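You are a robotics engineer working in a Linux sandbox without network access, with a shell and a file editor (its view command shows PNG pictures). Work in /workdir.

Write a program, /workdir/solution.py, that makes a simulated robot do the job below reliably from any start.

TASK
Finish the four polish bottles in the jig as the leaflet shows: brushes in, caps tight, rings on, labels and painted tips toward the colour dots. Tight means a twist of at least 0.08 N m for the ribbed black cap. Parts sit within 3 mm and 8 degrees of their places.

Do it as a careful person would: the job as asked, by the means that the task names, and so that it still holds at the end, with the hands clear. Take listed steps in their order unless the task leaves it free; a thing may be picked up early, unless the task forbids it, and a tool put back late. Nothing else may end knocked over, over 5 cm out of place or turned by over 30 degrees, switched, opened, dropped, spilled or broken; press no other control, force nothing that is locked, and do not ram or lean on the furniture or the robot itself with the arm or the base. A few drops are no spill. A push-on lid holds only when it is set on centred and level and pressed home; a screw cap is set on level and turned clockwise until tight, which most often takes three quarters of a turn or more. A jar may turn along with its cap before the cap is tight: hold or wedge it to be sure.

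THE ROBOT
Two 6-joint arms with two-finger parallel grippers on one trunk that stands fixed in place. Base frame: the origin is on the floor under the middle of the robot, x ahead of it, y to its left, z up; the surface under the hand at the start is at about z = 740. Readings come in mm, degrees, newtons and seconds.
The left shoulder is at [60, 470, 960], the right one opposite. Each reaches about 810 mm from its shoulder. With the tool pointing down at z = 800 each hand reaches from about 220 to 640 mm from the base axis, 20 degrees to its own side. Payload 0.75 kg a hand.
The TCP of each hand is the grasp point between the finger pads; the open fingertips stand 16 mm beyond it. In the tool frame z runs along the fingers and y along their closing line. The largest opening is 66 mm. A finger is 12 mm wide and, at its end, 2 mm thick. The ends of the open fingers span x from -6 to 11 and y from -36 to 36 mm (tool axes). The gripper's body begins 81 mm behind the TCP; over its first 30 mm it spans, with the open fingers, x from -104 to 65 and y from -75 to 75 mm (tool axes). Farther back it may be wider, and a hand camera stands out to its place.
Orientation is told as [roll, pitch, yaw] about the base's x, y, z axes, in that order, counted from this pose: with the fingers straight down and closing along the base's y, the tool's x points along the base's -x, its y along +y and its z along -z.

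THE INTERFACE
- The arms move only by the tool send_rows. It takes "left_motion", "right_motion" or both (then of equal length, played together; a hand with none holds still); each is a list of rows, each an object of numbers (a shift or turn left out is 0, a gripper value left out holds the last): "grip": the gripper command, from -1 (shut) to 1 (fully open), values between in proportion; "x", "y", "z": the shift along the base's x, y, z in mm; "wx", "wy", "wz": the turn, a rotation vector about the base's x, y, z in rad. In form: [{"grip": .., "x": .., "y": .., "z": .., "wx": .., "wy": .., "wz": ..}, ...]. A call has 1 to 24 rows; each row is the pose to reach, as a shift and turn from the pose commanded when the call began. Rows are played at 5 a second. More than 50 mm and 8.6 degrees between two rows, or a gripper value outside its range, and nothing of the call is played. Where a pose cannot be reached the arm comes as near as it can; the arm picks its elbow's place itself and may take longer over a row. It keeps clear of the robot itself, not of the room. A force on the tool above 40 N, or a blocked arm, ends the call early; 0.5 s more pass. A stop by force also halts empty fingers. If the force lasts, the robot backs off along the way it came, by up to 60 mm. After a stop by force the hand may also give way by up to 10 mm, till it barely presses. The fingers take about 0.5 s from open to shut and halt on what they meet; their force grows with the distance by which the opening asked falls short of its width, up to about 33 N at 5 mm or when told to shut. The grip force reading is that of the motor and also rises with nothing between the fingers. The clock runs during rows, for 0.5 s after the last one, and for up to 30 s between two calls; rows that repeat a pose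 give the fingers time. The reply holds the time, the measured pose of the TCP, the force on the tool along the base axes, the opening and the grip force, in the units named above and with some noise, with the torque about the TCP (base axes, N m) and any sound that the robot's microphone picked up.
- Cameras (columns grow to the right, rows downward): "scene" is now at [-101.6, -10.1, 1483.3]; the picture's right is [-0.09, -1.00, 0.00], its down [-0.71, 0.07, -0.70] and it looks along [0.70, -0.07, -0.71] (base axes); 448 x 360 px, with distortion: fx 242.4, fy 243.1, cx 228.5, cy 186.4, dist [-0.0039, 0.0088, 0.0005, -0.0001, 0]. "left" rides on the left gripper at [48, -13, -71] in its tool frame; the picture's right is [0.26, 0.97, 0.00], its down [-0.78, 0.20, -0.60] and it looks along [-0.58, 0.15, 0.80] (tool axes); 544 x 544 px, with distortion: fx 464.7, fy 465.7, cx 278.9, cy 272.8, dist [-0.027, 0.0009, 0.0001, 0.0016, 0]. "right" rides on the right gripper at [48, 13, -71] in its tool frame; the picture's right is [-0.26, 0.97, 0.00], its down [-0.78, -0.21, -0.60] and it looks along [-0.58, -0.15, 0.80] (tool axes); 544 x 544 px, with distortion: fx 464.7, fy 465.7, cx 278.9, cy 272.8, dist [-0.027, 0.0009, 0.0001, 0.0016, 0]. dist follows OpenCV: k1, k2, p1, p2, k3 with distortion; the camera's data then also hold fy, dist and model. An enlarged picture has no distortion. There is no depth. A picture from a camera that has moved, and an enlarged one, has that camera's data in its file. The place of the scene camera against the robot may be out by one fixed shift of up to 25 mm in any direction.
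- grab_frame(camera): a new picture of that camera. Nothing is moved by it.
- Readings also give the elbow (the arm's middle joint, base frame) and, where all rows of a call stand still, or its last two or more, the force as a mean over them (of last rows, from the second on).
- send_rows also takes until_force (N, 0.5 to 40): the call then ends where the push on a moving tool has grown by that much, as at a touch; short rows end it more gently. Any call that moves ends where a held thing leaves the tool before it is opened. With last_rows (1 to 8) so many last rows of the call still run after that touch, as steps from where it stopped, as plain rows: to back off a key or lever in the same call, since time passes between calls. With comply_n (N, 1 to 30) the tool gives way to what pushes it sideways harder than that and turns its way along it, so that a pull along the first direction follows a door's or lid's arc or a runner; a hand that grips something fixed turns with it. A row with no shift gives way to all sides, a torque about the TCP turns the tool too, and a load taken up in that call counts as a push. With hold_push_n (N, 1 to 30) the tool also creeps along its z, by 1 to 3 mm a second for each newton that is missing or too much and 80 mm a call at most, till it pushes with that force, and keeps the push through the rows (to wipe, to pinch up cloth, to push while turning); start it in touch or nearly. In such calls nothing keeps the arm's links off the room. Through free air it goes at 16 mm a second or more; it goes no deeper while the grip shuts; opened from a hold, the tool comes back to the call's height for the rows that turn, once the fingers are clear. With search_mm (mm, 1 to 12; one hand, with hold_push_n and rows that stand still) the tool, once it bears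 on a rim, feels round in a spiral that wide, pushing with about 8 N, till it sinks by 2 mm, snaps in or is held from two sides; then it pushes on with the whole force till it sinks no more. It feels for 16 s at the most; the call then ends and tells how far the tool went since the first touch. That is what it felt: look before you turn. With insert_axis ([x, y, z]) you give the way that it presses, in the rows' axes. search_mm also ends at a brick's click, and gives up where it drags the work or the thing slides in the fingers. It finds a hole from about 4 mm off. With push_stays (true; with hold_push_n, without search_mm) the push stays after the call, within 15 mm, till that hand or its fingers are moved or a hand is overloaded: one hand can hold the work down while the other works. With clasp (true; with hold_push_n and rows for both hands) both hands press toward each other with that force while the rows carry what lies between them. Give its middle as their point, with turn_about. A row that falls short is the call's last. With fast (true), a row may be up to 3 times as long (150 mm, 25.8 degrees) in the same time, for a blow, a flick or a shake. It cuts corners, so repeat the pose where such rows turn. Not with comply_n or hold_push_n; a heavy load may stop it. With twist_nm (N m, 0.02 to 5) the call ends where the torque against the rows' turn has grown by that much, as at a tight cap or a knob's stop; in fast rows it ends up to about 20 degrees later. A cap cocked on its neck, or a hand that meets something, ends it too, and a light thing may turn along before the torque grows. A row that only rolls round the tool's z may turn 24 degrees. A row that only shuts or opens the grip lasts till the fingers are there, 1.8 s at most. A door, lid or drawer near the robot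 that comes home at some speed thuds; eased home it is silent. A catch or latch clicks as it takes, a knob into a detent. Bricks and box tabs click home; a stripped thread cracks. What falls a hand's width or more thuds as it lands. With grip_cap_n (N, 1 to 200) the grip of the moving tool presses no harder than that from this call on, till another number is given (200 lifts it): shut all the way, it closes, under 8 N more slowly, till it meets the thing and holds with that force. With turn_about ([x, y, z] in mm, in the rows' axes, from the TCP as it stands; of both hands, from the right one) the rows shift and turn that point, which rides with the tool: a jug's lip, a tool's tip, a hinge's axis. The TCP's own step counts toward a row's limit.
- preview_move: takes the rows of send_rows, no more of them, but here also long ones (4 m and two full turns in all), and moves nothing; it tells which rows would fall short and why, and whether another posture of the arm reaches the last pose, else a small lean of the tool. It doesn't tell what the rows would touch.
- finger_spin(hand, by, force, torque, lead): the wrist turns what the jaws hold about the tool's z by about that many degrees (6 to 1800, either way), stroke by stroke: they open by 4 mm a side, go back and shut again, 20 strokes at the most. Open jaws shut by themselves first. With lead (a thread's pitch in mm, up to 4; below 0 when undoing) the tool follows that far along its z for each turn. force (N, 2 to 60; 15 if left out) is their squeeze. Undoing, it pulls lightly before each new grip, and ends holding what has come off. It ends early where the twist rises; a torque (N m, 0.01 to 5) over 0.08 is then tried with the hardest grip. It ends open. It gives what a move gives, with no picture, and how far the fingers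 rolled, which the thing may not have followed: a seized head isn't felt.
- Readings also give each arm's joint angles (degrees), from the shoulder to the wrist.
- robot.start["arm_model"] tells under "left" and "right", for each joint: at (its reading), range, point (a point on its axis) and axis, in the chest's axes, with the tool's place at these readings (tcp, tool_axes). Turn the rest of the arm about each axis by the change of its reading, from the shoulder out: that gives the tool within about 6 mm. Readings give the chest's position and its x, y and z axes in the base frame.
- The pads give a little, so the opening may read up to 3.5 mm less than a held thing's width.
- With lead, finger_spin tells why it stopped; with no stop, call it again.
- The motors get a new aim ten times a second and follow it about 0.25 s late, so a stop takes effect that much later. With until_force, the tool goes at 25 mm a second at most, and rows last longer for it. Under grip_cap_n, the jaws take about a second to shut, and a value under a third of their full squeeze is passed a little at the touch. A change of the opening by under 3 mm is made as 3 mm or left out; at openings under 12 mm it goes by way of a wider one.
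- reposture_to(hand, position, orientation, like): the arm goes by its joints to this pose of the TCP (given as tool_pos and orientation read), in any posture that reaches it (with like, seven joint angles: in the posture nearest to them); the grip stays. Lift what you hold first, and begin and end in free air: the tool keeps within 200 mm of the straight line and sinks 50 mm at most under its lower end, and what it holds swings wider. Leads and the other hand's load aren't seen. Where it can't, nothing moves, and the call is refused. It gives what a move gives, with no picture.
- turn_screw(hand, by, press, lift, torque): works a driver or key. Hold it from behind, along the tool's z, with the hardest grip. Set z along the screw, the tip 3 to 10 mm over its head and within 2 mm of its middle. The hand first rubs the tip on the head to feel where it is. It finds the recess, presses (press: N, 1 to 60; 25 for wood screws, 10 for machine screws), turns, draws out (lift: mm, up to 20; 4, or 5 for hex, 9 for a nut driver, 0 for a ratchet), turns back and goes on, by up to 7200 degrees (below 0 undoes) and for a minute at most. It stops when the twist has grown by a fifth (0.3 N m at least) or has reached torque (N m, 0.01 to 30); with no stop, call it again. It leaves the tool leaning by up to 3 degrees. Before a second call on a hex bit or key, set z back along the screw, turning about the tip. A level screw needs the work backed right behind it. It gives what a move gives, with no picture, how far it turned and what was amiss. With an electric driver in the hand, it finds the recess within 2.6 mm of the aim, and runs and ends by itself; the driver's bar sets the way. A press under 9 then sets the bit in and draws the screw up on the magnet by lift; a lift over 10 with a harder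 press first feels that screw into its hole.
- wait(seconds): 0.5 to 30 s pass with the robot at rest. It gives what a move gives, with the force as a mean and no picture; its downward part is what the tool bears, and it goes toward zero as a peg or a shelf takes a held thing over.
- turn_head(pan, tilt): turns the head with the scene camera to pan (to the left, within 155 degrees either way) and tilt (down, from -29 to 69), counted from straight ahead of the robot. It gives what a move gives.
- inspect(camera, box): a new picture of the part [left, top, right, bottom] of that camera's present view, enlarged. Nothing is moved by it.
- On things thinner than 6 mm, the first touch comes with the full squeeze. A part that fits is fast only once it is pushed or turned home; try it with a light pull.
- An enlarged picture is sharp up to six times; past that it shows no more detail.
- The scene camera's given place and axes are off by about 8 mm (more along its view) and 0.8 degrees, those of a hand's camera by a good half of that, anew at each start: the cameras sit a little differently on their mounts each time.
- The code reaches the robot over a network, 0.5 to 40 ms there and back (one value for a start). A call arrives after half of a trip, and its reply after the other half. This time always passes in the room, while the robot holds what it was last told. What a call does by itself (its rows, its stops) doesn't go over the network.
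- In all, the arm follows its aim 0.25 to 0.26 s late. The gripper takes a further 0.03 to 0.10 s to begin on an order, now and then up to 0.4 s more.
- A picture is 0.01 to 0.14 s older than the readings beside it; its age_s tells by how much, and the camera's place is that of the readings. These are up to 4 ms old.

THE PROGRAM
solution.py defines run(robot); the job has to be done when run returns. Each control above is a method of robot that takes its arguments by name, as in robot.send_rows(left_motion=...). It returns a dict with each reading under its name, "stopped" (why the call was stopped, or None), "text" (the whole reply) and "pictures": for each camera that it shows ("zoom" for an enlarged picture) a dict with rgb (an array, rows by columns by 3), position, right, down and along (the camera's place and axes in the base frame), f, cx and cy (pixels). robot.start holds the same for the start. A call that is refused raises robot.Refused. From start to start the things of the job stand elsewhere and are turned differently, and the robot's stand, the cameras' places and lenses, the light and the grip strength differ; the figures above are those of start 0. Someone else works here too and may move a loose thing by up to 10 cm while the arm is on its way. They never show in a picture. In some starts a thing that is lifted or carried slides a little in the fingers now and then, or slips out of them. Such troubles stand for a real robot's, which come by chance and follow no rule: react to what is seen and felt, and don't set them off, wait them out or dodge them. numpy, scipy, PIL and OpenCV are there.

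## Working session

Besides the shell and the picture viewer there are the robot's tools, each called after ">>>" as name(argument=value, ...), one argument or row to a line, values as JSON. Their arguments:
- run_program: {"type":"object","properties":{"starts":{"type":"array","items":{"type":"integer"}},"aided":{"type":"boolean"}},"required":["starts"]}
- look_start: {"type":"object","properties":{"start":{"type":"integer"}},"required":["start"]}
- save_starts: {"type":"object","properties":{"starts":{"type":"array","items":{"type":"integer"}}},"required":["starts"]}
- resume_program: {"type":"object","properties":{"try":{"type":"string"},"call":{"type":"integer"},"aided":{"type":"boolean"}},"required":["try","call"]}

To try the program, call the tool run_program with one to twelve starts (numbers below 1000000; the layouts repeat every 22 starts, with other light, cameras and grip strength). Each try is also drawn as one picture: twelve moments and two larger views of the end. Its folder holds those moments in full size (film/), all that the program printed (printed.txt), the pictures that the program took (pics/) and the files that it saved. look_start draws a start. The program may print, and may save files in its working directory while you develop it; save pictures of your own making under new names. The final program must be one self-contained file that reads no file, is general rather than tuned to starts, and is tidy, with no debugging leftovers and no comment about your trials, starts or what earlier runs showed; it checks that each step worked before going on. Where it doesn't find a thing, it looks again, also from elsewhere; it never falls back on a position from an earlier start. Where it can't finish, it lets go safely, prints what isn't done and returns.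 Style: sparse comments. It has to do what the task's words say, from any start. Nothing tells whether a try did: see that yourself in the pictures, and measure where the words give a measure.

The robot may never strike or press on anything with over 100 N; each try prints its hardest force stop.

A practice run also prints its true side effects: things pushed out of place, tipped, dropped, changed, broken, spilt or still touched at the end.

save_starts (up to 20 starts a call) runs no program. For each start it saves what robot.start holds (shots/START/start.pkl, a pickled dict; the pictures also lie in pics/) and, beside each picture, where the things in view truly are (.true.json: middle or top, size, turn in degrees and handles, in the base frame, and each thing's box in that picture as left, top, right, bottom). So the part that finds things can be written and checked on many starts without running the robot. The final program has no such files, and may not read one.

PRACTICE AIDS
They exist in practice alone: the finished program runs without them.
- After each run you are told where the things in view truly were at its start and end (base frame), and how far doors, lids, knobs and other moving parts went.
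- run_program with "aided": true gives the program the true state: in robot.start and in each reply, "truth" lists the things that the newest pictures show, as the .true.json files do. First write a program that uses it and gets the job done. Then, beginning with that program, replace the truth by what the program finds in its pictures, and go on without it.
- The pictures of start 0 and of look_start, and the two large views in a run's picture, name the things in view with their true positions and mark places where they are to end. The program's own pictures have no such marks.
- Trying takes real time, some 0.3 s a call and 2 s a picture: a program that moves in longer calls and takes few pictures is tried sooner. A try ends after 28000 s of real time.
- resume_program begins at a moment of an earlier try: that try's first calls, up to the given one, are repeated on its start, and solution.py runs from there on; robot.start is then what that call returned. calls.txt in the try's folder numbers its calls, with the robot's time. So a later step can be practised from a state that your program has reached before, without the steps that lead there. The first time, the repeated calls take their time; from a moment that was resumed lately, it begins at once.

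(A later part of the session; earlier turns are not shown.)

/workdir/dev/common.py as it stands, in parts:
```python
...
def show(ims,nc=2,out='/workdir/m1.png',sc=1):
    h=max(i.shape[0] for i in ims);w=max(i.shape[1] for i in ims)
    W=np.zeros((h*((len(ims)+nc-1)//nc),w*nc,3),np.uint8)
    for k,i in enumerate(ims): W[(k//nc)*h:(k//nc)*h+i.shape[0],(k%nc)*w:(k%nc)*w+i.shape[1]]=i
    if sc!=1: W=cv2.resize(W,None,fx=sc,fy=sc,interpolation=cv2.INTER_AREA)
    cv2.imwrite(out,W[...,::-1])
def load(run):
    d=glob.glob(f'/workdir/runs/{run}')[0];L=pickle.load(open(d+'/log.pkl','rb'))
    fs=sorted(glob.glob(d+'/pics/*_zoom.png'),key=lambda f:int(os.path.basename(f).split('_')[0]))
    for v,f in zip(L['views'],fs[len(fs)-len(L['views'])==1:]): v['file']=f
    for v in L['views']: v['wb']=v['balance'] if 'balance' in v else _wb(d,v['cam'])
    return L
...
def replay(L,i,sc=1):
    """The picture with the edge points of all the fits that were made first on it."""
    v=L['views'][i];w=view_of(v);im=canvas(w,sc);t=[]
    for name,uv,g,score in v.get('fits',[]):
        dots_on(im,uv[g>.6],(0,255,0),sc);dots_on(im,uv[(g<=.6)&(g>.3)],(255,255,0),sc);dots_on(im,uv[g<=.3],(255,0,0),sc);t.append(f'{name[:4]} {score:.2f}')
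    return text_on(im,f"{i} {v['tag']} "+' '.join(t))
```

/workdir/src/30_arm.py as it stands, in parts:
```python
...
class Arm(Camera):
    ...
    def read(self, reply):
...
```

```bash
cd /workdir && cat dev/log.py dev/trace.py dev/common.py dev/ed.py; cat sm ln lg vw; cat layouts.txt | head -50; ls runs | tail; ls runs/033*
```

```text
import pickle, time, traceback, json, sys
np.set_printoptions(precision=2, suppress=True, linewidth=200)
LOG = dict(views=[], truth={}, n=0, t=0)
_out = open('log.txt', 'w')
_t0 = time.time()
def say(*a):
    print(f"[{LOG['n']} {LOG['t']:.0f}s v{len(LOG['views'])}]", *a, file=_out); _out.flush()
class Proxy:
    def __init__(s, robot):
        s.robot = robot; s.start = robot.start; s.Refused = robot.Refused; s.note(robot.start)
    def note(s, r):
        LOG['t'] = r.get('t', LOG['t'])
        if 'truth' in r: LOG['last'] = r['truth']
    def __getattr__(s, name):
        def call(**k):
            r = getattr(s.robot, name)(**k); LOG['n'] += 1; s.note(r)
            if name == 'send_rows': LOG.setdefault('moves', []).append((LOG['n'], {a: (b[-1] if a.endswith('motion') else b) for a, b in k.items()}, {a: b for a, b in r.items() if a not in ('pictures', 'text', 'truth')}))
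            if r.get('stopped'): say('stopped:', r['stopped'])
            for l in r.get('text', '').splitlines():
                if 'sound' in l.lower() or 'hear' in l.lower(): say('text:', l[:200])
            return r
        return call
_look = Camera.look
def look(self, *a, **k):
    v = _look(self, *a, **k); v.n = len(LOG['views'])
    d = dict(n=LOG['n'], cam=self.name, q=self.q, f=v.f, c=v.centre, T=v.T, opening=getattr(self, 'opening', None),
             tool=self.tool() if self.name != 'scene' else None, tag=sys._getframe(1).f_code.co_name, truth=LOG.get('last'), balance=self.balance)
    LOG['views'].append(d)
    return v
Camera.look = look
def record(view, f):
    if f is not None and f.count and hasattr(view, 'n'):
        m = f.source == 0; LOG['views'][view.n].setdefault('fits', []).append((f.shape.name, np.float32(view.project(f.points[m])), np.float32(f.good[m]), f.score))
_Fit = Fit.__init__
def _fit(self, views, *a, **k):
    _Fit(self, views, *a, **k)
    if sys._getframe(1).f_code.co_name not in ('at_rest', '<listcomp>', 'spot_board'): record(views[0], self)
Fit.__init__ = _fit
_detect = detect
def detect(views, *a, **k):
    f = _detect(views, *a, **k); record(views[0], f); return f
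class _P(pickle.Pickler):
    def persistent_id(s, o):
        if isinstance(o, Proxy): return 'robot'
        if isinstance(o, (type, Shape)):
            for k, v in globals().items():
                if v is o and k[0] != '_' and (isinstance(o, Shape) or o.__module__ == Body.__module__): return k
        if isinstance(o, View): return 'none'
class _U(pickle.Unpickler):
    def persistent_load(s, k): return s.robot if k == 'robot' else None if k == 'none' else globals()[k]
def save(B, name, quiet=False):
    with open(f"state_{LOG['n']}.pkl", 'wb') as f: _P(f).dump(B)
    if not quiet: say('==', name, 'real %.0f' % (time.time() - _t0)); dump()
def dump(): pickle.dump(LOG, open('log.pkl', 'wb'))
def restore(robot):
    """Resumes from the checkpoint named in dev/resume.txt if the robot's clock has run."""
    if robot.start['t'] < 1: return None
    run, n = open('/workdir/dev/resume.txt').read().split()
    u = _U(open(f'/workdir/runs/{run}/state_{n}.pkl', 'rb')); u.robot = robot; B = u.load(); LOG['n'] = int(n)
    for arm in B.arms: arm.read(robot.start)
    return B
def traced(cls, name, show=lambda self, a, k, r: ''):
    f = getattr(cls, name)
    def g(self, *a, **k):
        r = f(self, *a, **k)
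        text = show(self, a, k, r)
        if text is not None: say(name, text)
        return r
    setattr(cls, name, g)
def brief(T): return f"({T[0,3]:.1f},{T[1,3]:.1f},{T[2,3]:.1f}) yaw {heading(T[:3,0]):.0f} tilt {angle(T[:3,2],Z):.1f}"
def nm(p): return f"{p.colour[:3]}-{p.kind}"
def truth(name, near=None, within=25):
    return [(t['centre'], t['yaw'], t['tilt']) for t in LOG.get('last', []) if name in t['name'] and (near is None or norm(np.array(t['centre']) - near) < within)]
def true_of(p, within=30): return truth({'cap': 'ribbed', 'brush': 'bottle brush', 'ring': f'{p.colour} swatch', 'bottle': f'{p.colour} bottle'}[p.kind], p.at, within if p.kind in ('cap', 'brush') else 999)
traced(Bench, 'find_jig', lambda s, a, k, r: brief(s.jig.T) + f' remote {remoteness(state_of(s.jig.T)):.0f} {truth("capping")}')
traced(Bench, 'sight_jig', lambda s, a, k, r: (f'{a[0].camera.name} FAILED' if not r else None if r.score > .7 and norm(gap(r.T, s.jig.T, apply(r.T, POCKETS[2]))[:3]) < 4 else f'{a[0].camera.name} {r.score:.2f} n{r.count} res {gap(r.T,s.jig.T)}'))
traced(Bench, 'find_boards', lambda s, a, k, r: ' | '.join(brief(b.T) for b in s.boards) + f' racked {sum(p.racked for p in s.parts)}')
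traced(Bench, 'survey', lambda s, a, k, r: f'missing {[(x.name,x.tone,n) for x,n in s.missing()]}')
traced(Bench, 'search', lambda s, a, k, r: f'missing {[(x.name,x.tone,n) for x,n in s.missing()]}')
traced(Bench, 'locate', lambda s, a, k, r: f'{nm(a[0])} {brief(a[0].T)} views {len(a[0].views)} oriented {a[0].oriented} {true_of(a[0])}')
traced(Job, 'pull', lambda s, a, k, r: f'{a[0].name} slot {a[1]} to {a[2]}')
traced(Job, 'plan', lambda s, a, k, r: f'{nm(a[0])} {r.arm.name} final {r.final} cost {r.cost:.1f} w {r.width} open {r.opening:.0f} tilt {angle((a[0].T@r.reach)[:3,2],-Z):.0f}/{angle((r.target@r.grasp)[:3,2],-Z):.0f} to {brief(r.target)}')
traced(Job, 'pick', lambda s, a, k, r: f'{nm(a[0])} {brief(a[0].T)} opening {a[1].arm.opening} held {gap(a[1].arm.held,inv(a[1].grasp))[:3]}')
_sl = Job.sight_load
def sl(self, view):
    h = view.camera.held; r = _sl(self, view); say('sight_load', f'{r.score:.2f} n{r.count} {np.round(gap(view.camera.held, h),1)}' if r else 'FAILED'); return r
Job.sight_load = sl
traced(Job, 'lower', lambda s, a, k, r: f'short {r:.1f} miss {np.round(a[0].miss(a[1],a[2]),1)} F {a[0].force}')
traced(Job, 'rock', lambda s, a, k, r: str(r))
traced(Job, 'sight_stack', lambda s, a, k, r: 'FAILED' if r is None else None if norm((inv(s.jig.T)@r)[:3,3]-POCKETS[a[1]]-Z*8) < 2 else f'off jig {(inv(s.jig.T)@r)[:3,3]-POCKETS[a[1]]} yaw {heading((inv(s.jig.T)@r)[:3,0]):.1f}')
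traced(Job, 'confirm', lambda s, a, k, r: f'OK {nm(a[0])} {a[0].slot} {true_of(a[0])} jig {truth("capping")}')
_nudge = Arm.nudge
def nudge(self, step, point=PAD, rows=1):
    T = self.tool(); r = _nudge(self, step, point, rows)
    if LOG.get('fine'): say('   ', sys._getframe(1).f_code.co_name, 'step', step[:3], 'went', gap(self.tool(), T, apply(T, point))[:3], 'push %.1f' % self.push(), 'F', self.force)
    return r
Arm.nudge = nudge
_settle = Arm.settle
def settle(self, T, point=PAD, *a, **k):
    n = LOG['n']; _settle(self, T, point, *a, **k); m = self.miss(T, point)
    if norm(m[:2]) > 1.3 or LOG.get('fine'): say('settle', LOG['n'] - n, np.round(m, 1))
Arm.settle = settle
traced(Job, 'sight_cap', lambda s, a, k, r: f'height {r[1]:.1f} truth {truth("ribbed", r[0]+Z*35)} jig {truth("capping")}')
_screw = Job.screw
def screw(self, arm, at):
    n = LOG['n']; r = _screw(self, arm, at)
    tw = [m[2][arm.name + '_moment'][2] for m in LOG['moves'] if m[0] > n]
    say('screw', '%.2f' % r, 'calls', len(tw), 'idle', tw[:5], 'median %.2f' % np.median(tw), 'last', tw[-9:]); return r
Job.screw = screw
traced(Job, 'stroke', lambda s, a, k, r: f'{r:.2f} q5 {a[0].q[5]:.0f}' if r else None)
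_attempt = Job.attempt
def attempt(self, action, *a):
    try: r = _attempt(self, action, *a)
    except Exception: dump(); say('CRASH', traceback.format_exc()); raise
    if not r: say('TROUBLE', action.__name__, [x for x in a if isinstance(x, (str, int))], self.trouble)
    save(self, f'{action.__name__} {[x for x in a if isinstance(x, (str, int))]}', quiet=r and action.__name__ == 'advance' and not self.finished(*a))
    return r
Job.attempt = attempt
_Job, _run = Job, run
def run(robot):
    global Job
    robot = Proxy(robot); B = restore(robot)
    if B:
        for p in B.parts: p.views = []
        B.prepare = lambda: None
        _init = _Job.__init__
        _Job.__init__ = lambda self, robot: self.__dict__.update({k: v for k, v in B.__dict__.items() if k != 'prepare'})
        _Job.prepare = lambda self: None
    _run(robot); say('END real %.0f cpu %.0f' % (time.time() - _t0, time.process_time())); dump()
import sys,glob,pickle,json,os,time
sys.path.insert(0,'/workdir/dev')
def source(upto=89):
    return ''.join(open(f).read() for f in sorted(glob.glob('/workdir/src/[0-9]*.py')) if int(os.path.basename(f)[:2])<=upto)
for _f in sorted(glob.glob('/workdir/src/[0-9]*.py')):
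    if int(os.path.basename(_f)[:2])<=89: exec(compile(open(_f).read(),_f,'exec'))
np.set_printoptions(precision=2,suppress=True,linewidth=200)
def canvas(v,sc=1): return cv2.resize(np.uint8(np.clip(v.image,0,255)),None,fx=sc,fy=sc,interpolation=cv2.INTER_CUBIC)
def dots_on(im,uv,col=(255,0,0),sc=1,r=1.0):
    for p in uv:
        if np.all(np.abs(p)<5000): cv2.circle(im,(int(((p[0]+.5)*sc-.5)*16),int(((p[1]+.5)*sc-.5)*16)),int(16*r),col,-1,cv2.LINE_AA,4)
    return im
def fit_on(im,v,f,sc=1,k=0):
    if f.count:
        m=f.source==k;uv=v.project(f.points[m]);g=f.good[m];dots_on(im,uv[g>.6],(0,255,0),sc);dots_on(im,uv[(g<=.6)&(g>.3)],(255,255,0),sc);dots_on(im,uv[g<=.3],(255,0,0),sc)
    return im
def text_on(im,t,y=14): cv2.putText(im,t,(3,y),0,.45,(0,0,0),3);cv2.putText(im,t,(3,y),0,.45,(255,255,0),1);return im
def show(ims,nc=2,out='/workdir/m1.png',sc=1):
    h=max(i.shape[0] for i in ims);w=max(i.shape[1] for i in ims)
    W=np.zeros((h*((len(ims)+nc-1)//nc),w*nc,3),np.uint8)
    for k,i in enumerate(ims): W[(k//nc)*h:(k//nc)*h+i.shape[0],(k%nc)*w:(k%nc)*w+i.shape[1]]=i
    if sc!=1: W=cv2.resize(W,None,fx=sc,fy=sc,interpolation=cv2.INTER_AREA)
    cv2.imwrite(out,W[...,::-1])
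def load(run):
    d=glob.glob(f'/workdir/runs/{run}')[0];L=pickle.load(open(d+'/log.pkl','rb'))
    fs=sorted(glob.glob(d+'/pics/*_zoom.png'),key=lambda f:int(os.path.basename(f).split('_')[0]))
    for v,f in zip(L['views'],fs[len(fs)-len(L['views'])==1:]): v['file']=f
    for v in L['views']: v['wb']=v['balance'] if 'balance' in v else _wb(d,v['cam'])
    return L
import functools
@functools.cache
def _wb(d,cam): return white_balance(cv2.imread(f'{d}/pics/000_{cam}.png')[...,::-1])
def view_of(v):
    w=View(cv2.imread(v['file'])[...,::-1]*v['wb'],v['f'],v['c'],v['T'],[Body(fingers(v['opening']),v['tool'])] if v['cam']!='scene' else [],4 if v['cam']=='scene' else 1.5);w.meta=v;return w

def state(run,n):
    class U(pickle.Unpickler):
        def persistent_load(s,k): return None if k in('robot','none') else globals()[k]
    return U(open(glob.glob(f'/workdir/runs/{run}')[0]+f'/state_{n}.pkl','rb')).load()
def replay(L,i,sc=1):
    """The picture with the edge points of all the fits that were made first on it."""
    v=L['views'][i];w=view_of(v);im=canvas(w,sc);t=[]
    for name,uv,g,score in v.get('fits',[]):
        dots_on(im,uv[g>.6],(0,255,0),sc);dots_on(im,uv[(g<=.6)&(g>.3)],(255,255,0),sc);dots_on(im,uv[g<=.3],(255,0,0),sc);t.append(f'{name[:4]} {score:.2f}')
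    return text_on(im,f"{i} {v['tag']} "+' '.join(t))
def sub(f,a,b,n=1):
    f='/workdir/'+f; s=open(f).read(); assert s.count(a)==n,(f,a,s.count(a)); open(f,'w').write(s.replace(a,b))
def span(f,a,z,b):
    f='/workdir/'+f; s=open(f).read(); i=s.index(a); j=s.index(z,i+1) if z else len(s); open(f,'w').write(s[:i]+b+s[j:])
FIND,ARM,SPACE,GRASPS,BENCH,JOB=['src/%s.py'%n for n in ('25_find','30_arm','40_space','45_grasps','50_bench','60_job')]
#!/bin/bash
# sm N [start]: short summary of a run
n=${1:-$(ls /workdir/runs | sort -n | tail -1 | cut -d_ -f1)}
for d in /workdir/runs/${n}_start${2:-*}; do echo "## $(basename $d) picks $(grep -c '] pick' $d/log.txt) pulls $(grep -c '] pull' $d/log.txt) rocks $(grep -c 'rock True' $d/log.txt)/$(grep -c '] rock' $d/log.txt) twists $(grep '] screw' $d/log.txt | awk '{printf "%s/%s ",$5,$7}') heights $(grep '] sight_cap' $d/log.txt | awk '{printf "%s ",$6}')"
grep -E "TROUBLE|stopped|text|FAILED|CRASH|END|Error|missing \[\(" $d/log.txt | tr -s ' ' | cut -c1-${W:-150} | awk '{k=$0; sub(/^\[[^]]*\]/,"",k); if(seen[k]++<2) print}' | head -${N:-14}; done
#!/bin/bash
# ln RUN from to : log lines between call numbers
awk -F'[[ ]' -v a=$2 -v b=$3 '$2>=a && $2<=b' /workdir/runs/$1/log.txt | tr -s ' ' | grep -v "== recover\|== advance" | cut -c1-${W:-175} | head -${N:-60}
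#!/bin/bash
# lg N [pattern]: logs of run N (default: latest)
n=${1:-$(ls /workdir/runs | sort -n | tail -1 | cut -d_ -f1)}
for d in /workdir/runs/${n}_*; do echo "## $(basename $d)"; grep -E "${2:-.}" $d/log.txt | tr -s ' ' | cut -c1-${W:-220}; done
#!/usr/bin/env python3
# vw RUN i,j,k [columns] [scale]
import sys
exec(open('/workdir/dev/common.py').read())
L=load(sys.argv[1]+'*');ids=[j for p in sys.argv[2].split(',') for j in (range(int(p.split('-')[0]),int(p.split('-')[-1])+1))]
sc=float(sys.argv[4]) if len(sys.argv)>4 else .7
show([replay(L,i,sc) for i in ids],int(sys.argv[3]) if len(sys.argv)>3 else 3)
-- 0
   bottle board [576.0, 310.0, 744.0] [150.0, 270.0, 8.0] -90.0 0 
   bottle brush [675.0, -209.0, 778.0] [12.0, 12.0, 52.0] -90.0 0 
   brush board [576.0, -245.0, 765.0] [140.0, 270.0, 50.0] -90.0 0 
   capping jig [527.0, 71.0, 752.0] [300.0, 66.0, 25.0] -37.0 0 
   orange swatch ring [538.0, 293.0, 753.0] [28.0, 50.0, 11.0] -14.0 0 
   pink swatch ring [542.0, 348.0, 753.0] [28.0, 50.0, 11.0] -90.0 0 
   purple swatch ring [476.0, 348.0, 753.0] [28.0, 50.0, 11.0] -90.0 0 
   ribbed black cap [396.0, -312.0, 750.0] [20.0, 20.0, 36.0] -11.0 90 
   ribbed black cap [432.0, -275.0, 755.0] [20.0, 20.0, 36.0] 119.0 72 
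   ribbed black cap [446.0, -241.0, 758.0] [20.0, 20.0, 36.0] -25.0 90 
   ribbed black cap [530.0, -243.0, 758.0] [20.0, 20.0, 36.0] 138.0 90 
   square orange bottle [623.0, 296.0, 772.0] [28.0, 28.0, 48.0] 150.0 0 
   square pink bottle [625.0, 238.0, 772.0] [28.0, 28.0, 48.0] 152.0 0 
   square purple bottle [702.0, 277.0, 772.0] [28.0, 28.0, 48.0] 101.0 0 
   square teal bottle [477.0, 272.0, 772.0] [28.0, 28.0, 48.0] -90.0 0 
   teal swatch ring [713.0, 373.0, 753.0] [28.0, 50.0, 11.0] -60.0 20 
-- 1
   bottle brush [543.0, -209.0, 778.0] [12.0, 12.0, 52.0] -90.0 0 
   bottle brush [609.0, -209.0, 778.0] [12.0, 12.0, 52.0] -90.0 0 
   bottle brush [675.0, -209.0, 778.0] [12.0, 12.0, 52.0] -90.0 0 
   capping jig [538.0, 131.0, 752.0] [300.0, 66.0, 25.0] 13.0 0 
   orange swatch ring [608.0, 348.0, 753.0] [28.0, 50.0, 11.0] -90.0 0 
   pink swatch ring [542.0, 348.0, 753.0] [28.0, 50.0, 11.0] -90.0 0 
   purple swatch ring [476.0, 348.0, 753.0] [28.0, 50.0, 11.0] -90.0 0 
   ribbed black cap [427.0, -161.0, 750.0] [20.0, 20.0, 36.0] 153.0 90 
   ribbed black cap [459.0, -339.0, 750.0] [20.0, 20.0, 36.0] -56.0 90 
   ribbed black cap [496.0, -156.0, 754.0] [20.0, 20.0, 36.0] 46.0 77 
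   ribbed black cap [498.0, -295.0, 758.0] [20.0, 20.0, 36.0] 150.0 90 
   square orange bottle [543.0, 272.0, 772.0] [28.0, 28.0, 48.0] -90.0 0 
   square pink bottle [609.0, 272.0, 772.0] [28.0, 28.0, 48.0] -90.0 0 
   square purple bottle [669.0, 243.0, 772.0] [28.0, 28.0, 48.0] -24.0 0 
   square teal bottle [477.0, 272.0, 772.0] [28.0, 28.0, 48.0] -90.0 0 
   teal swatch ring [686.0, 369.0, 753.0] [28.0, 50.0, 11.0] 0.0 0 
-- 2
   bottle brush [538.0, -197.0, 778.0] [12.0, 12.0, 52.0] -90.0 0 
   bottle brush [604.0, -196.0, 778.0] [12.0, 12.0, 52.0] -90.0 0 
   bottle brush [670.0, -196.0, 778.0] [12.0, 12.0, 52.0] -90.0 0 
   capping jig [552.0, -5.0, 752.0] [300.0, 66.0, 25.0] 156.0 0 
   orange swatch ring [538.0, 385.0, 754.0] [28.0, 50.0, 11.0] -14.0 21 
   pink swatch ring [673.0, 313.0, 753.0] [28.0, 50.0, 11.0] 88.0 0 
   purple swatch ring [620.0, 365.0, 753.0] [28.0, 50.0, 11.0] -82.0 0 
   ribbed black cap [416.0, -369.0, 750.0] [20.0, 20.0, 36.0] -111.0 90 
   ribbed black cap [491.0, -252.0, 758.0] [20.0, 20.0, 36.0] 108.0 90 
   ribbed black cap [493.0, -395.0, 750.0] [20.0, 20.0, 36.0] -85.0 90 
   ribbed black cap [539.0, -269.0, 766.0] [20.0, 20.0, 36.0] -90.0 0 
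   square orange bottle [552.0, 241.0, 772.0] [28.0, 28.0, 48.0] 4.0 0 
   square pink bottle [614.0, 304.0, 772.0] [28.0, 28.0, 48.0] -18.0 0 
   square purple bottle [557.0, 323.0, 772.0] [28.0, 28.0, 48.0] -68.0 0 
   square teal bottle [477.0, 272.0, 772.0] [28.0, 28.0, 48.0] -90.0 0 
028_start1
029_start1
030_start1
031_start1
032_start1
032_start13
033_start1
033_start13
033_start18
033_start3
runs/033_start1:
calls.txt
film
film.png
log.pkl
log.txt
pics
printed.txt
solution.py
state_1042.pkl
state_109.pkl
state_1157.pkl
state_1191.pkl
state_1196.pkl
state_1233.pkl
state_1237.pkl
state_1278.pkl
state_1281.pkl
state_1318.pkl
state_1321.pkl
state_1323.pkl
state_136.pkl
state_163.pkl
state_167.pkl
state_206.pkl
state_211.pkl
state_244.pkl
state_247.pkl
state_276.pkl
state_279.pkl
state_28.pkl
state_313.pkl
state_316.pkl
state_351.pkl
state_354.pkl
state_387.pkl
state_390.pkl
state_425.pkl
state_429.pkl
state_453.pkl
state_496.pkl
state_610.pkl
state_626.pkl
state_629.pkl
state_631.pkl
state_635.pkl
state_637.pkl
state_641.pkl
state_652.pkl
state_677.pkl
state_717.pkl
state_832.pkl
state_862.pkl
state_865.pkl
state_881.pkl
state_998.pkl

runs/033_start13:
calls.txt
film
film.png
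log.pkl
log.txt
pics
printed.txt
solution.py
state_1001.pkl
state_1005.pkl
state_1009.pkl
state_1024.pkl
state_1028.pkl
state_1032.pkl
state_1036.pkl
state_1054.pkl
state_1058.pkl
state_1079.pkl
state_1084.pkl
state_1097.pkl
state_1101.pkl
state_1118.pkl
state_112.pkl
state_1122.pkl
state_1132.pkl
state_1136.pkl
state_1167.pkl
state_1208.pkl
state_1211.pkl
state_1240.pkl
state_1358.pkl
state_139.pkl
state_1391.pkl
state_1423.pkl
state_1537.pkl
state_1585.pkl
state_1589.pkl
state_1618.pkl
state_162.pkl
state_1651.pkl
state_1654.pkl
state_1692.pkl
state_1695.pkl
state_1696.pkl
state_195.pkl
state_199.pkl
state_236.pkl
state_240.pkl
state_27.pkl
state_276.pkl
state_306.pkl
state_309.pkl
state_342.pkl
state_345.pkl
state_377.pkl
state_380.pkl
state_413.pkl
state_418.pkl
state_453.pkl
state_456.pkl
state_506.pkl
state_509.pkl
state_554.pkl
state_557.pkl
state_609.pkl
state_612.pkl
state_659.pkl
state_662.pkl
state_681.pkl
state_694.pkl
state_696.pkl
state_701.pkl
state_706.pkl
state_714.pkl
state_719.pkl
state_727.pkl
state_732.pkl
state_740.pkl
state_745.pkl
state_753.pkl
state_757.pkl
state_765.pkl
state_770.pkl
state_778.pkl
state_783.pkl
state_790.pkl
state_794.pkl
state_810.pkl
state_814.pkl
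state_837.pkl
state_878.pkl
state_993.pkl
state_997.pkl

runs/033_start18:
calls.txt
film
film.png
log.pkl
log.txt
pics
printed.txt
solution.py
state_1005.pkl
state_1011.pkl
state_1015.pkl
state_1017.pkl
state_1019.pkl
state_1021.pkl
state_1023.pkl
state_1025.pkl
state_1027.pkl
state_1029.pkl
state_1031.pkl
state_1033.pkl
state_1070.pkl
state_1074.pkl
state_1120.pkl
state_1124.pkl
state_1160.pkl
state_1163.pkl
state_1165.pkl
state_141.pkl
state_177.pkl
state_181.pkl
state_235.pkl
state_239.pkl
state_268.pkl
state_293.pkl
state_296.pkl
state_327.pkl
state_330.pkl
state_367.pkl
state_37.pkl
state_372.pkl
state_406.pkl
state_409.pkl
state_442.pkl
state_445.pkl
state_482.pkl
state_485.pkl
state_503.pkl
state_506.pkl
state_522.pkl
state_638.pkl
state_644.pkl
state_648.pkl
state_675.pkl
state_713.pkl
state_832.pkl
state_838.pkl
state_841.pkl
state_845.pkl
state_848.pkl
state_888.pkl

runs/033_start3:
calls.txt
film
film.png
log.pkl
log.txt
pics
printed.txt
solution.py
state_1099.pkl
state_1103.pkl
state_1130.pkl
state_1134.pkl
state_116.pkl
state_1167.pkl
state_119.pkl
state_1203.pkl
state_1206.pkl
state_1242.pkl
state_1245.pkl
state_1308.pkl
state_1311.pkl
state_1348.pkl
state_1357.pkl
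state_1360.pkl
state_1386.pkl
state_1389.pkl
state_1390.pkl
state_154.pkl
state_157.pkl
state_196.pkl
state_200.pkl
state_225.pkl
state_245.pkl
state_26.pkl
state_275.pkl
state_278.pkl
state_312.pkl
state_317.pkl
state_355.pkl
state_358.pkl
state_396.pkl
state_399.pkl
state_430.pkl
state_433.pkl
state_466.pkl
state_591.pkl
state_616.pkl
state_651.pkl
state_768.pkl
state_80.pkl
state_812.pkl
state_927.pkl
state_961.pkl
```

View /workdir/start0/pics/000_scene.png

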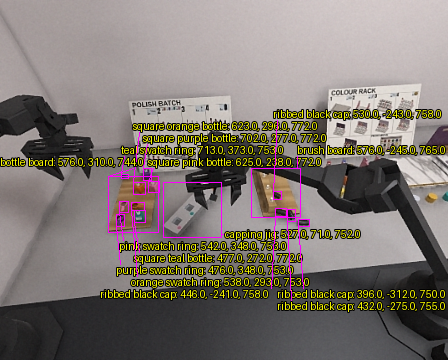

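```bash
cd /workdir && N=130 W=190 ./ln 033_start13 305 1000
```

```text
[309 566s v59] confirm OK pur-bottle 2 [([325.0, 52.0, 773.0], 82.0, 0)] jig [([322.0, 17.0, 752.0], 81.0, 0)]
[316 581s v62] locate ora-bottle (504.8,214.9,767.6) yaw 133 tilt 17.5 views 3 oriented True [([502.0, 214.0, 768.0], 133.0, 17)]
[316 581s v62] plan ora-bottle left final True cost 0.6 w 28.0 open 44 tilt 18/0 to (338.1,124.1,773.0) yaw 82 tilt 0.0
[325 596s v63] pick ora-bottle (505.1,215.0,767.2) yaw 133 tilt 17.4 opening 27.3 held [ 0.34 0. -1.51]
[327 600s v64] sight_load 0.66 n111 [-0.1 0. 3.5 0. -0.7 0.2]
[339 614s v64] lower short -0.3 miss [-1. -0.2 0.3 0.1 0.2 0.1] F [-5.2, 7.3, 13.7]
[345 624s v65] confirm OK ora-bottle 3 [([335.0, 124.0, 773.0], 81.0, 0)] jig [([322.0, 17.0, 752.0], 81.0, 0)]
[351 640s v67] locate whi-brush (480.6,-208.7,777.7) yaw 0 tilt 0.1 views 2 oriented True [([477.0, -209.0, 778.0], -90.0, 0)]
[351 640s v67] plan whi-brush right final True cost 0.0 w 9.0 open 25 tilt 0/0 to (305.4,-89.7,784.4) yaw 21 tilt 0.0
[360 654s v68] pick whi-brush (481.2,-208.4,777.0) yaw -1 tilt 0.6 opening 7.8 held [0.41 0. 0.84]
[362 657s v69] sight_load 0.79 n41 [ 0.3 0. -1.1 -0.2 -0.9 -0. ]
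[374 670s v69] lower short -0.2 miss [-0.7 -1.2 0.2 -0.3 0.3 0. ] F [-0.6, -0.8, 13.5]
[380 678s v70] confirm OK whi-brush 0 [([304.0, -89.0, 785.0], -58.0, 0)] jig [([322.0, 17.0, 752.0], 81.0, 0)]
[384 685s v72] locate whi-brush (546.3,-208.4,778.3) yaw -0 tilt 0.2 views 2 oriented True [([542.0, -209.0, 778.0], -90.0, 0)]
[384 685s v72] plan whi-brush right final True cost 0.0 w 9.0 open 25 tilt 0/0 to (317.4,-18.3,784.4) yaw 22 tilt 0.0
[394 700s v73] pick whi-brush (546.4,-208.0,777.4) yaw -1 tilt 0.6 opening 7.8 held [-0.65 0. -0.7 ]
[396 704s v74] sight_load 0.78 n40 [ 0.8 0. 0.5 -0.4 -0.9 -0. ]
[410 719s v74] lower short -0.2 miss [ 0.4 -1.1 0.2 -0.3 0. 0.1] F [-3.2, -5.2, 12.6]
[418 731s v76] confirm OK whi-brush 1 [([313.0, -19.0, 785.0], -68.0, 0)] jig [([322.0, 17.0, 752.0], 81.0, 0)]
[422 740s v78] locate whi-brush (612.4,-208.0,777.9) yaw -0 tilt 0.2 views 2 oriented True [([609.0, -208.0, 778.0], -90.0, 0)]
[422 740s v78] plan whi-brush right final True cost 1.3 w 9.0 open 25 tilt 9/9 to (327.7,52.6,784.4) yaw 37 tilt 0.0
[431 758s v79] pick whi-brush (612.4,-208.0,777.7) yaw 1 tilt 0.3 opening 7.8 held [0.38 0. 0.61]
[433 761s v80] sight_load 0.77 n48 [ 0.1 0.2 -0.4 -0.6 -0.3 0.1]
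[450 782s v80] lower short 0.9 miss [-1. -2.4 -0.9 -0.4 0.2 0. ] F [-0.8, 0.7, 10.1]
[456 794s v81] confirm OK whi-brush 2 [([325.0, 53.0, 785.0], -55.0, 0)] jig [([322.0, 17.0, 752.0], 81.0, 0)]
[463 812s v83] locate whi-brush (677.5,-208.3,778.3) yaw 0 tilt 0.0 views 2 oriented True [([674.0, -208.0, 778.0], -90.0, 0)]
[463 812s v83] plan whi-brush right final True cost 3.2 w 9.0 open 25 tilt 27/27 to (338.2,123.8,784.4) yaw 37 tilt 0.0
[471 824s v84] pick whi-brush (677.5,-208.5,778.1) yaw 0 tilt 0.2 opening 7.8 held [-0.25 0. -0.31]
[473 828s v85] sight_load 0.52 n12 [ 1.3 -0.1 -0.4 0.1 4.1 0. ]
[481 841s v85] lower short 37.9 miss [ -0.4 -3.5 -37.9 -0.8 0.2 -0.1] F [0.1, -2.4, 7.1]
[484 844s v86] sight_load FAILED
[491 854s v86] lower short 38.0 miss [ -0.5 -3.5 -38. -0.8 0.4 -0.1] F [-1.0, -1.9, 6.0]
[494 857s v87] sight_load FAILED
[505 872s v87] lower short 25.3 miss [ 0.5 -2.5 -25.3 -0.5 0.1 -0.3] F [-0.2, 0.8, 5.5]
[506 874s v87] TROUBLE advance ['brush', 3] the brush does not go in
[509 879s v89] find_jig (325.3,16.7,765.0) yaw 81 tilt 0.0 remote 11 [([322.0, 17.0, 752.0], 81.0, 0)]
[512 885s v90] sight_load FAILED
[521 898s v90] lower short 24.6 miss [ -0.3 -3.2 -24.6 -0.6 0.3 -0.1] F [0.2, 1.2, 7.4]
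[524 902s v91] sight_load FAILED
[537 917s v91] lower short 4.6 miss [-0.9 -0.6 -4.6 -0.3 -0. -0.1] F [-7.6, -15.9, 8.7]
[540 921s v92] sight_load FAILED
[553 936s v92] lower short 4.9 miss [ 0.4 -2.5 -4.9 -0.5 0.2 -0.2] F [-1.7, -1.8, 9.2]
[554 939s v92] TROUBLE advance ['brush', 3] the brush does not go in
[557 944s v94] find_jig (325.3,16.8,765.0) yaw 81 tilt 0.0 remote 11 [([322.0, 17.0, 752.0], 81.0, 0)]
[560 950s v95] sight_load FAILED
[574 968s v95] lower short 6.2 miss [ 0.3 -2.7 -6.2 -0.5 0.1 -0.3] F [-4.4, -9.0, 7.7]
[577 972s v96] sight_load FAILED
[583 982s v96] settle 5 [-0.3 -1.8 -1.7 -0.5 0. -0. ]
[591 991s v96] lower short 5.0 miss [-0.9 -2.1 -5. -0.6 0.4 0. ] F [-3.6, -6.3, 7.4]
[594 995s v97] sight_load FAILED
[608 1014s v97] lower short 5.2 miss [-0.7 -1.4 -5.2 -0.4 0.2 -0.1] F [-2.8, -5.9, 7.5]
[609 1016s v97] TROUBLE advance ['brush', 3] the brush does not go in
[612 1021s v99] find_jig (325.3,16.8,765.0) yaw 81 tilt 0.0 remote 11 [([322.0, 17.0, 752.0], 81.0, 0)]
[615 1027s v100] sight_load FAILED
[625 1039s v100] lower short 7.4 miss [-0.6 -3.5 -7.4 -0.6 0.2 -0.1] F [-1.0, -0.2, 6.3]
[628 1043s v101] sight_load FAILED
[641 1061s v101] lower short 7.8 miss [ 0. -2.1 -7.8 -0.4 0.2 -0.1] F [0.5, 0.6, 7.3]
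[644 1065s v102] sight_load FAILED
[650 1076s v102] settle 5 [-1.3 -1.2 -3.1 -0.3 0.2 -0.2]
[658 1084s v102] lower short 4.8 miss [-0.9 -3. -4.8 -0.8 0.3 0.1] F [2.4, 6.4, 6.8]
[659 1086s v102] TROUBLE advance ['brush', 3] the brush does not go in
[662 1091s v104] find_jig (325.3,16.8,765.0) yaw 81 tilt 0.0 remote 11 [([322.0, 17.0, 752.0], 81.0, 0)]
[665 1098s v105] sight_load FAILED
[678 1113s v105] lower short 3.6 miss [ 1.2 -3.2 -3.6 -0.5 -0.2 0.1] F [-4.3, -7.7, 8.6]
[694 1144s v112] find_boards (593.8,310.9,748.0) yaw 179 tilt 0.0 | (572.6,-240.5,748.0) yaw -180 tilt 0.0 racked 1
[694 1144s v112] survey missing []
[694 1144s v112] TROUBLE advance ['brush', 3] the brush does not show in its place
[696 1144s v114] find_jig (325.3,16.8,765.0) yaw 81 tilt 0.0 remote 11 [([322.0, 17.0, 752.0], 81.0, 0)]
[701 1156s v116] TROUBLE advance ['brush', 3] the brush is not where it was seen
[706 1166s v118] find_jig (325.3,16.8,765.0) yaw 81 tilt 0.0 remote 11 [([322.0, 17.0, 752.0], 81.0, 0)]
[710 1166s v122] find_boards (594.0,311.0,748.0) yaw -1 tilt 0.0 | (572.7,-240.6,748.0) yaw 180 tilt 0.0 racked 1
[710 1166s v122] survey missing []
[714 1177s v124] TROUBLE advance ['brush', 3] the brush is not where it was seen
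[719 1187s v126] find_jig (325.4,16.9,765.0) yaw 81 tilt 0.0 remote 11 [([322.0, 17.0, 752.0], 81.0, 0)]
[723 1187s v130] find_boards (594.3,311.2,748.0) yaw -1 tilt 0.0 | (572.4,-240.4,748.0) yaw -180 tilt 0.0 racked 1
[723 1187s v130] survey missing []
[727 1197s v132] TROUBLE advance ['brush', 3] the brush is not where it was seen
[732 1207s v134] find_jig (325.4,16.9,765.0) yaw 81 tilt 0.0 remote 11 [([322.0, 17.0, 752.0], 81.0, 0)]
[736 1207s v138] find_boards (594.0,311.2,748.0) yaw 179 tilt 0.0 | (572.8,-240.7,748.0) yaw 180 tilt 0.0 racked 1
[736 1207s v138] survey missing []
[740 1218s v140] TROUBLE advance ['brush', 3] the brush is not where it was seen
[745 1228s v142] find_jig (325.4,17.0,765.0) yaw 81 tilt 0.0 remote 11 [([322.0, 17.0, 752.0], 81.0, 0)]
[749 1228s v146] find_boards (594.2,311.2,748.0) yaw -1 tilt 0.0 | (572.7,-240.4,748.0) yaw 180 tilt 0.0 racked 1
[749 1228s v146] survey missing []
[753 1239s v148] TROUBLE advance ['brush', 3] the brush is not where it was seen
[757 1246s v150] find_jig (325.5,17.0,765.0) yaw 81 tilt 0.0 remote 11 [([322.0, 17.0, 752.0], 81.0, 0)]
[761 1246s v154] find_boards (594.1,311.2,748.0) yaw 179 tilt 0.0 | (572.7,-240.4,748.0) yaw 180 tilt 0.0 racked 1
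[761 1246s v154] survey missing []
[765 1257s v156] TROUBLE advance ['brush', 3] the brush is not where it was seen
[770 1268s v158] find_jig (325.5,17.0,765.0) yaw 81 tilt 0.0 remote 11 [([322.0, 17.0, 752.0], 81.0, 0)]
[774 1268s v162] find_boards (594.1,311.3,748.0) yaw 179 tilt 0.0 | (572.5,-240.3,748.0) yaw -180 tilt 0.0 racked 1
[774 1268s v162] survey missing []
[778 1279s v164] TROUBLE advance ['brush', 3] the brush is not where it was seen
[783 1290s v166] find_jig (325.5,17.0,765.0) yaw 81 tilt 0.0 remote 11 [([322.0, 17.0, 752.0], 81.0, 0)]
[790 1305s v169] TROUBLE advance ['cap', 0] the cap is not where it was seen
[794 1314s v171] find_jig (325.5,17.0,765.0) yaw 81 tilt 0.0 remote 11 [([322.0, 17.0, 752.0], 81.0, 0)]
[803 1332s v175] locate bla-cap (527.8,-243.6,758.3) yaw 44 tilt 89.7 views 4 oriented False [([524.0, -244.0, 758.0], -43.0, 90)]
[803 1332s v175] plan bla-cap right final False cost 10.5 w 19.8 open 28 tilt 17/17 to (345.0,-290.0,749.9) yaw 90 tilt 90.0
[810 1344s v176] stopped: stopped in row 6 (right hand): the force on the tool passed its limit at 47 N (the readings are from after the stop); the commanded pose is now the measured one
[810 1344s v176] TROUBLE advance ['cap', 0] the hand met something
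[814 1350s v178] find_jig (325.5,17.0,765.0) yaw 81 tilt 0.0 remote 11 [([322.0, 17.0, 752.0], 81.0, 0)]
[819 1359s v180] locate bla-cap (479.5,-78.7,750.7) yaw 164 tilt 90.2 views 2 oriented True [([477.0, -79.0, 750.0], 69.0, 90)]
[819 1359s v180] plan bla-cap right final False cost 7.6 w 19.8 open 36 tilt 15/15 to (345.0,-290.0,749.9) yaw 90 tilt 90.0
[827 1373s v181] pick bla-cap (479.7,-79.0,750.0) yaw 174 tilt 90.5 opening 19.5 held [ 0.3 -0. -0.3]
[829 1378s v182] sight_load 0.81 n63 [ 0. 0.1 0.1 0.1 -0.1 -0.4]
[834 1382s v182] lower short 0.1 miss [ 0.7 -0.3 -0.1 0.2 0. -0.1] F [-4.8, -2.9, 13.6]
[837 1386s v182] plan bla-cap right final True cost 5.0 w 19.8 open 36 tilt 45/45 to (317.1,-18.1,811.0) yaw 141 tilt 0.0
[847 1404s v183] pick bla-cap (343.7,-289.7,750.3) yaw -93 tilt 90.6 opening 18.9 held [ 0.06 -0. -1.25]
[850 1410s v184] sight_load 0.88 n61 [-0. 0.2 -0.2 0.1 0.4 0. ]
[857 1420s v184] lower short 6.6 miss [ 0.6 -1.8 -6.6 -0.3 -0.4 0. ] F [-4.2, -7.3, 11.3]
[862 1426s v184] rock False
[863 1426s v184] lower short 7.1 miss [-1.4 -3.9 -7.1 -0.8 -0.1 0.1] F [1.3, 1.1, 9.9]
[868 1432s v184] rock False
[869 1433s v184] lower short 5.0 miss [-2.2 -2.9 -5. -0.4 -0.1 0.1] F [5.7, 2.1, 9.5]
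[874 1439s v184] rock False
[875 1439s v184] lower short 5.1 miss [-2.2 -2.8 -5.1 -0.4 -0.1 0.1] F [5.9, 1.3, 9.1]
[881 1449s v185] sight_cap height 38.4 truth [([313.0, -14.0, 811.0], 142.0, 14)] jig [([322.0, 17.0, 752.0], 81.0, 0)]
[988 1580s v185] stroke 0.17 q5 48
[989 1581s v185] screw 0.17 calls 106 idle [0.07, 0.1, 0.12, 0.13, 0.11] median 0.11 last [0.15, 0.19, 0.27, 0.34, 0.38, 0.28, 0.27, 0.17, 0.11]
[993 1587s v186] sight_cap height 30.6 truth [([314.0, -19.0, 803.0], 140.0, 0)] jig [([322.0, 17.0, 752.0], 81.0, 0)]
[997 1596s v188] TROUBLE advance ['cap', 2] the cap is not where it was seen
```

```bash
cd /workdir && ./vw 033_start13 68,73,79,84,85,86 3 0.9
```

```text
(no output)
```

View /workdir/m1.png

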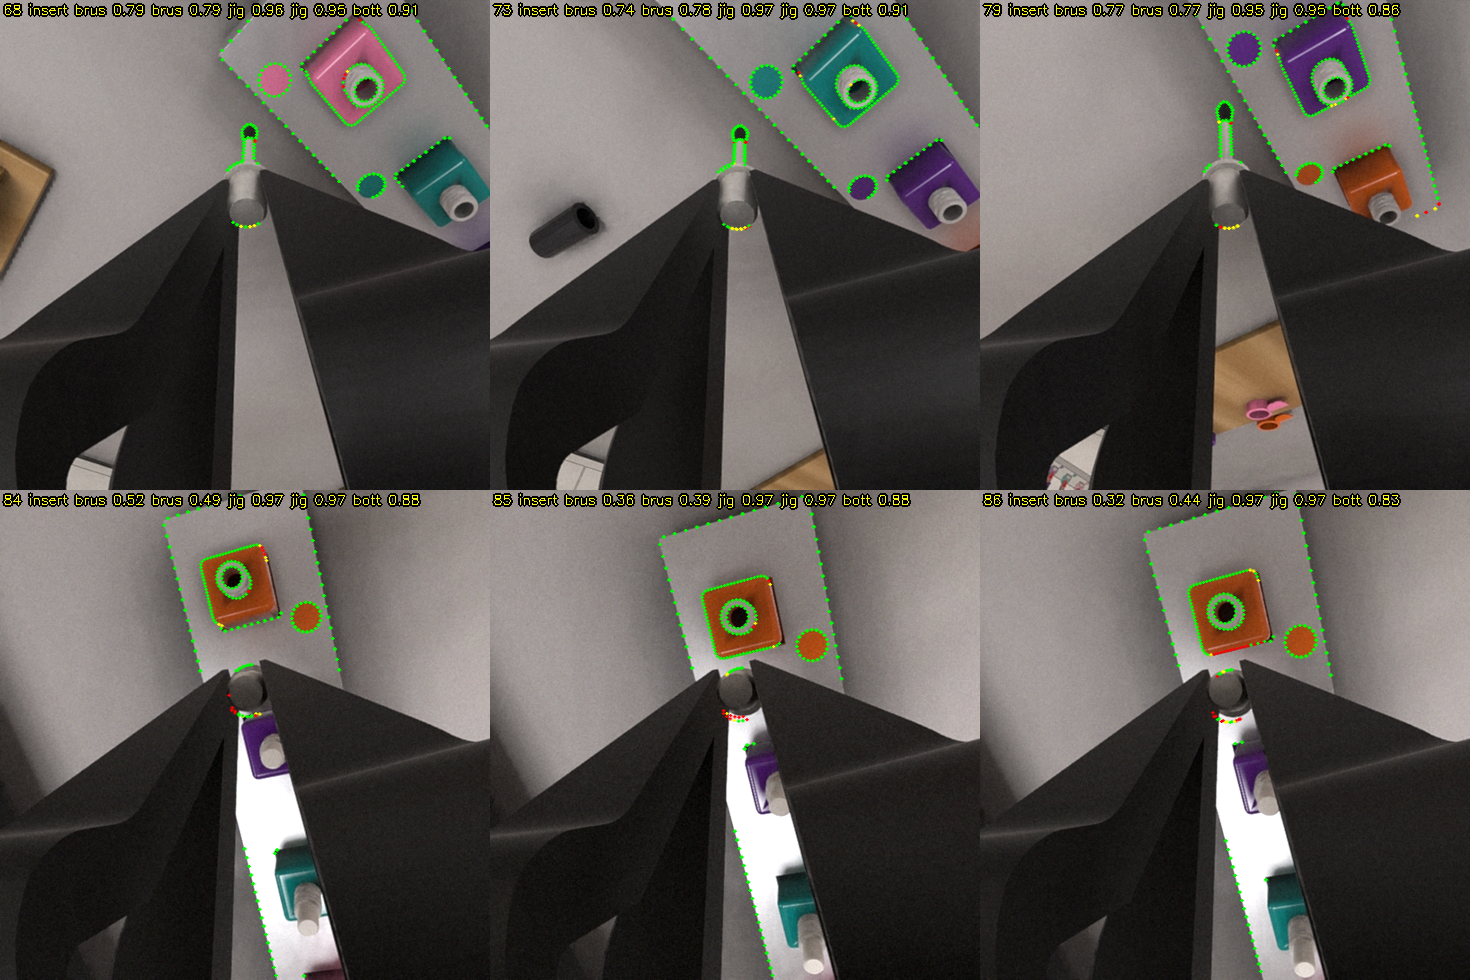

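```bash
cd /workdir && for s in 1 3 18; do echo "## $s"; grep -A3 "plan whi-brush" runs/033_start$s/log.txt | grep -v "^--" | grep "plan\|sight_load\|lower" | tr -s ' ' | cut -c1-150; done
```

```text
## 1
[285 516s v57] plan whi-brush right final True cost 0.1 w 9.0 open 25 tilt 0/0 to (316.7,-114.4,784.4) yaw 32 tilt 0.0
[296 534s v59] sight_load 0.82 n42 [ 0.2 -0.1 -0.9 0.6 -0.3 -0. ]
[310 550s v59] lower short 0.7 miss [ 0.4 -1.1 -0.7 -0.4 -0.1 -0.1] F [-2.7, -2.9, 16.5]
[320 565s v62] plan whi-brush right final True cost 0.1 w 9.0 open 25 tilt 0/0 to (333.5,-43.8,784.4) yaw 32 tilt 0.0
[332 583s v64] sight_load 0.80 n37 [ 1.3 -0.2 0.1 0.7 -3. 0. ]
[348 602s v64] lower short 1.0 miss [-0.1 -0.4 -1. -0.1 0.1 -0. ] F [0.5, -0.9, 11.6]
[358 618s v67] plan whi-brush right final True cost 0.9 w 9.0 open 25 tilt 9/9 to (349.1,26.4,784.4) yaw 32 tilt 0.0
[368 635s v69] sight_load 0.78 n52 [ 1. -0.4 -0. 1.5 -1.3 -0.2]
[384 655s v69] lower short 0.7 miss [-0.4 -0.8 -0.7 -0.1 0.1 -0.5] F [-2.2, -3.6, 10.2]
[396 682s v72] plan whi-brush right final True cost 2.3 w 9.0 open 25 tilt 27/27 to (363.9,95.6,784.4) yaw 32 tilt 0.0
[408 707s v74] sight_load FAILED
[422 722s v74] lower short 0.4 miss [ 0.2 0.6 -0.4 -0. 0.3 -0.1] F [-8.2, -14.5, 11.3]
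## 3
[282 524s v56] plan whi-brush right final True cost 1.2 w 9.0 open 25 tilt 18/18 to (318.9,98.7,784.4) yaw -171 tilt 0.0
[293 548s v58] sight_load FAILED
[309 567s v58] lower short 0.2 miss [ 0. -1.5 -0.2 -0.3 0.1 -0.1] F [-3.4, -5.5, 8.7]
[323 598s v61] plan whi-brush right final True cost 0.3 w 9.0 open 25 tilt 0/0 to (330.6,26.8,784.4) yaw 39 tilt 0.0
[335 617s v63] sight_load 0.81 n41 [ 0.5 -0.3 0.3 0.8 -0.8 0. ]
[364 663s v66] plan whi-brush right final True cost 0.7 w 9.0 open 25 tilt 9/9 to (342.2,-44.0,784.4) yaw -126 tilt 0.0
[378 689s v68] sight_load 0.76 n33 [-0.1 0.3 0.1 0.1 -1. 0.1]
[393 706s v68] lower short 0.7 miss [-0.1 -0.8 -0.7 0. -0. -0.1] F [-2.2, -4.6, 10.1]
[403 723s v71] plan whi-brush right final True cost 2.1 w 9.0 open 25 tilt 27/27 to (353.7,-114.4,784.4) yaw -126 tilt 0.0
[414 743s v73] sight_load FAILED
[427 757s v73] lower short 1.2 miss [ 0.8 0.6 -1.2 0.2 -0.1 -0.1] F [-5.1, -6.4, 11.3]
## 18
[336 584s v82] plan whi-brush right final True cost 0.2 w 9.0 open 25 tilt 0/0 to (287.2,-108.3,784.4) yaw 24 tilt 0.0
[350 606s v84] sight_load 0.75 n37 [-1.9 0.1 2.1 -0.4 0.7 0. ]
[376 641s v88] plan whi-brush right final True cost 1.0 w 9.0 open 25 tilt 18/18 to (294.5,-36.9,784.4) yaw -111 tilt 0.0
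[388 662s v90] sight_load 0.65 n19 [-1.3 0. 1.6 0.5 0.2 0.2]
[403 680s v90] lower short -1.0 miss [-1. -0.9 1. -0.1 0.1 -0.1] F [2.8, 7.1, 12.1]
[413 697s v93] plan whi-brush right final True cost 3.1 w 9.0 open 25 tilt 27/27 to (300.9,34.8,784.4) yaw 99 tilt 0.0
[424 720s v95] sight_load FAILED
[439 737s v95] lower short 0.8 miss [ 0.3 -0.6 -0.8 -0.1 -0.3 -0.3] F [-6.7, -11.7, 10.6]
[451 765s v98] plan whi-brush right final True cost 6.8 w 9.0 open 25 tilt 54/54 to (308.6,107.2,784.4) yaw 69 tilt 0.0
[464 785s v100] sight_load FAILED
```

```bash
cd /workdir && cat > /tmp/a.py <<'E'
exec(open('/workdir/dev/common.py').read())
ims=[]
for r,ids in (('033_start18',(83,89,94,99)),('033_start3',(57,72)),('033_start1',(68,73))):
    L=load(r)
    for i in ids: ims.append(replay(L,i,.7))
show(ims,4)
E
python3 /tmp/a.py
```

```text
(no output)
```

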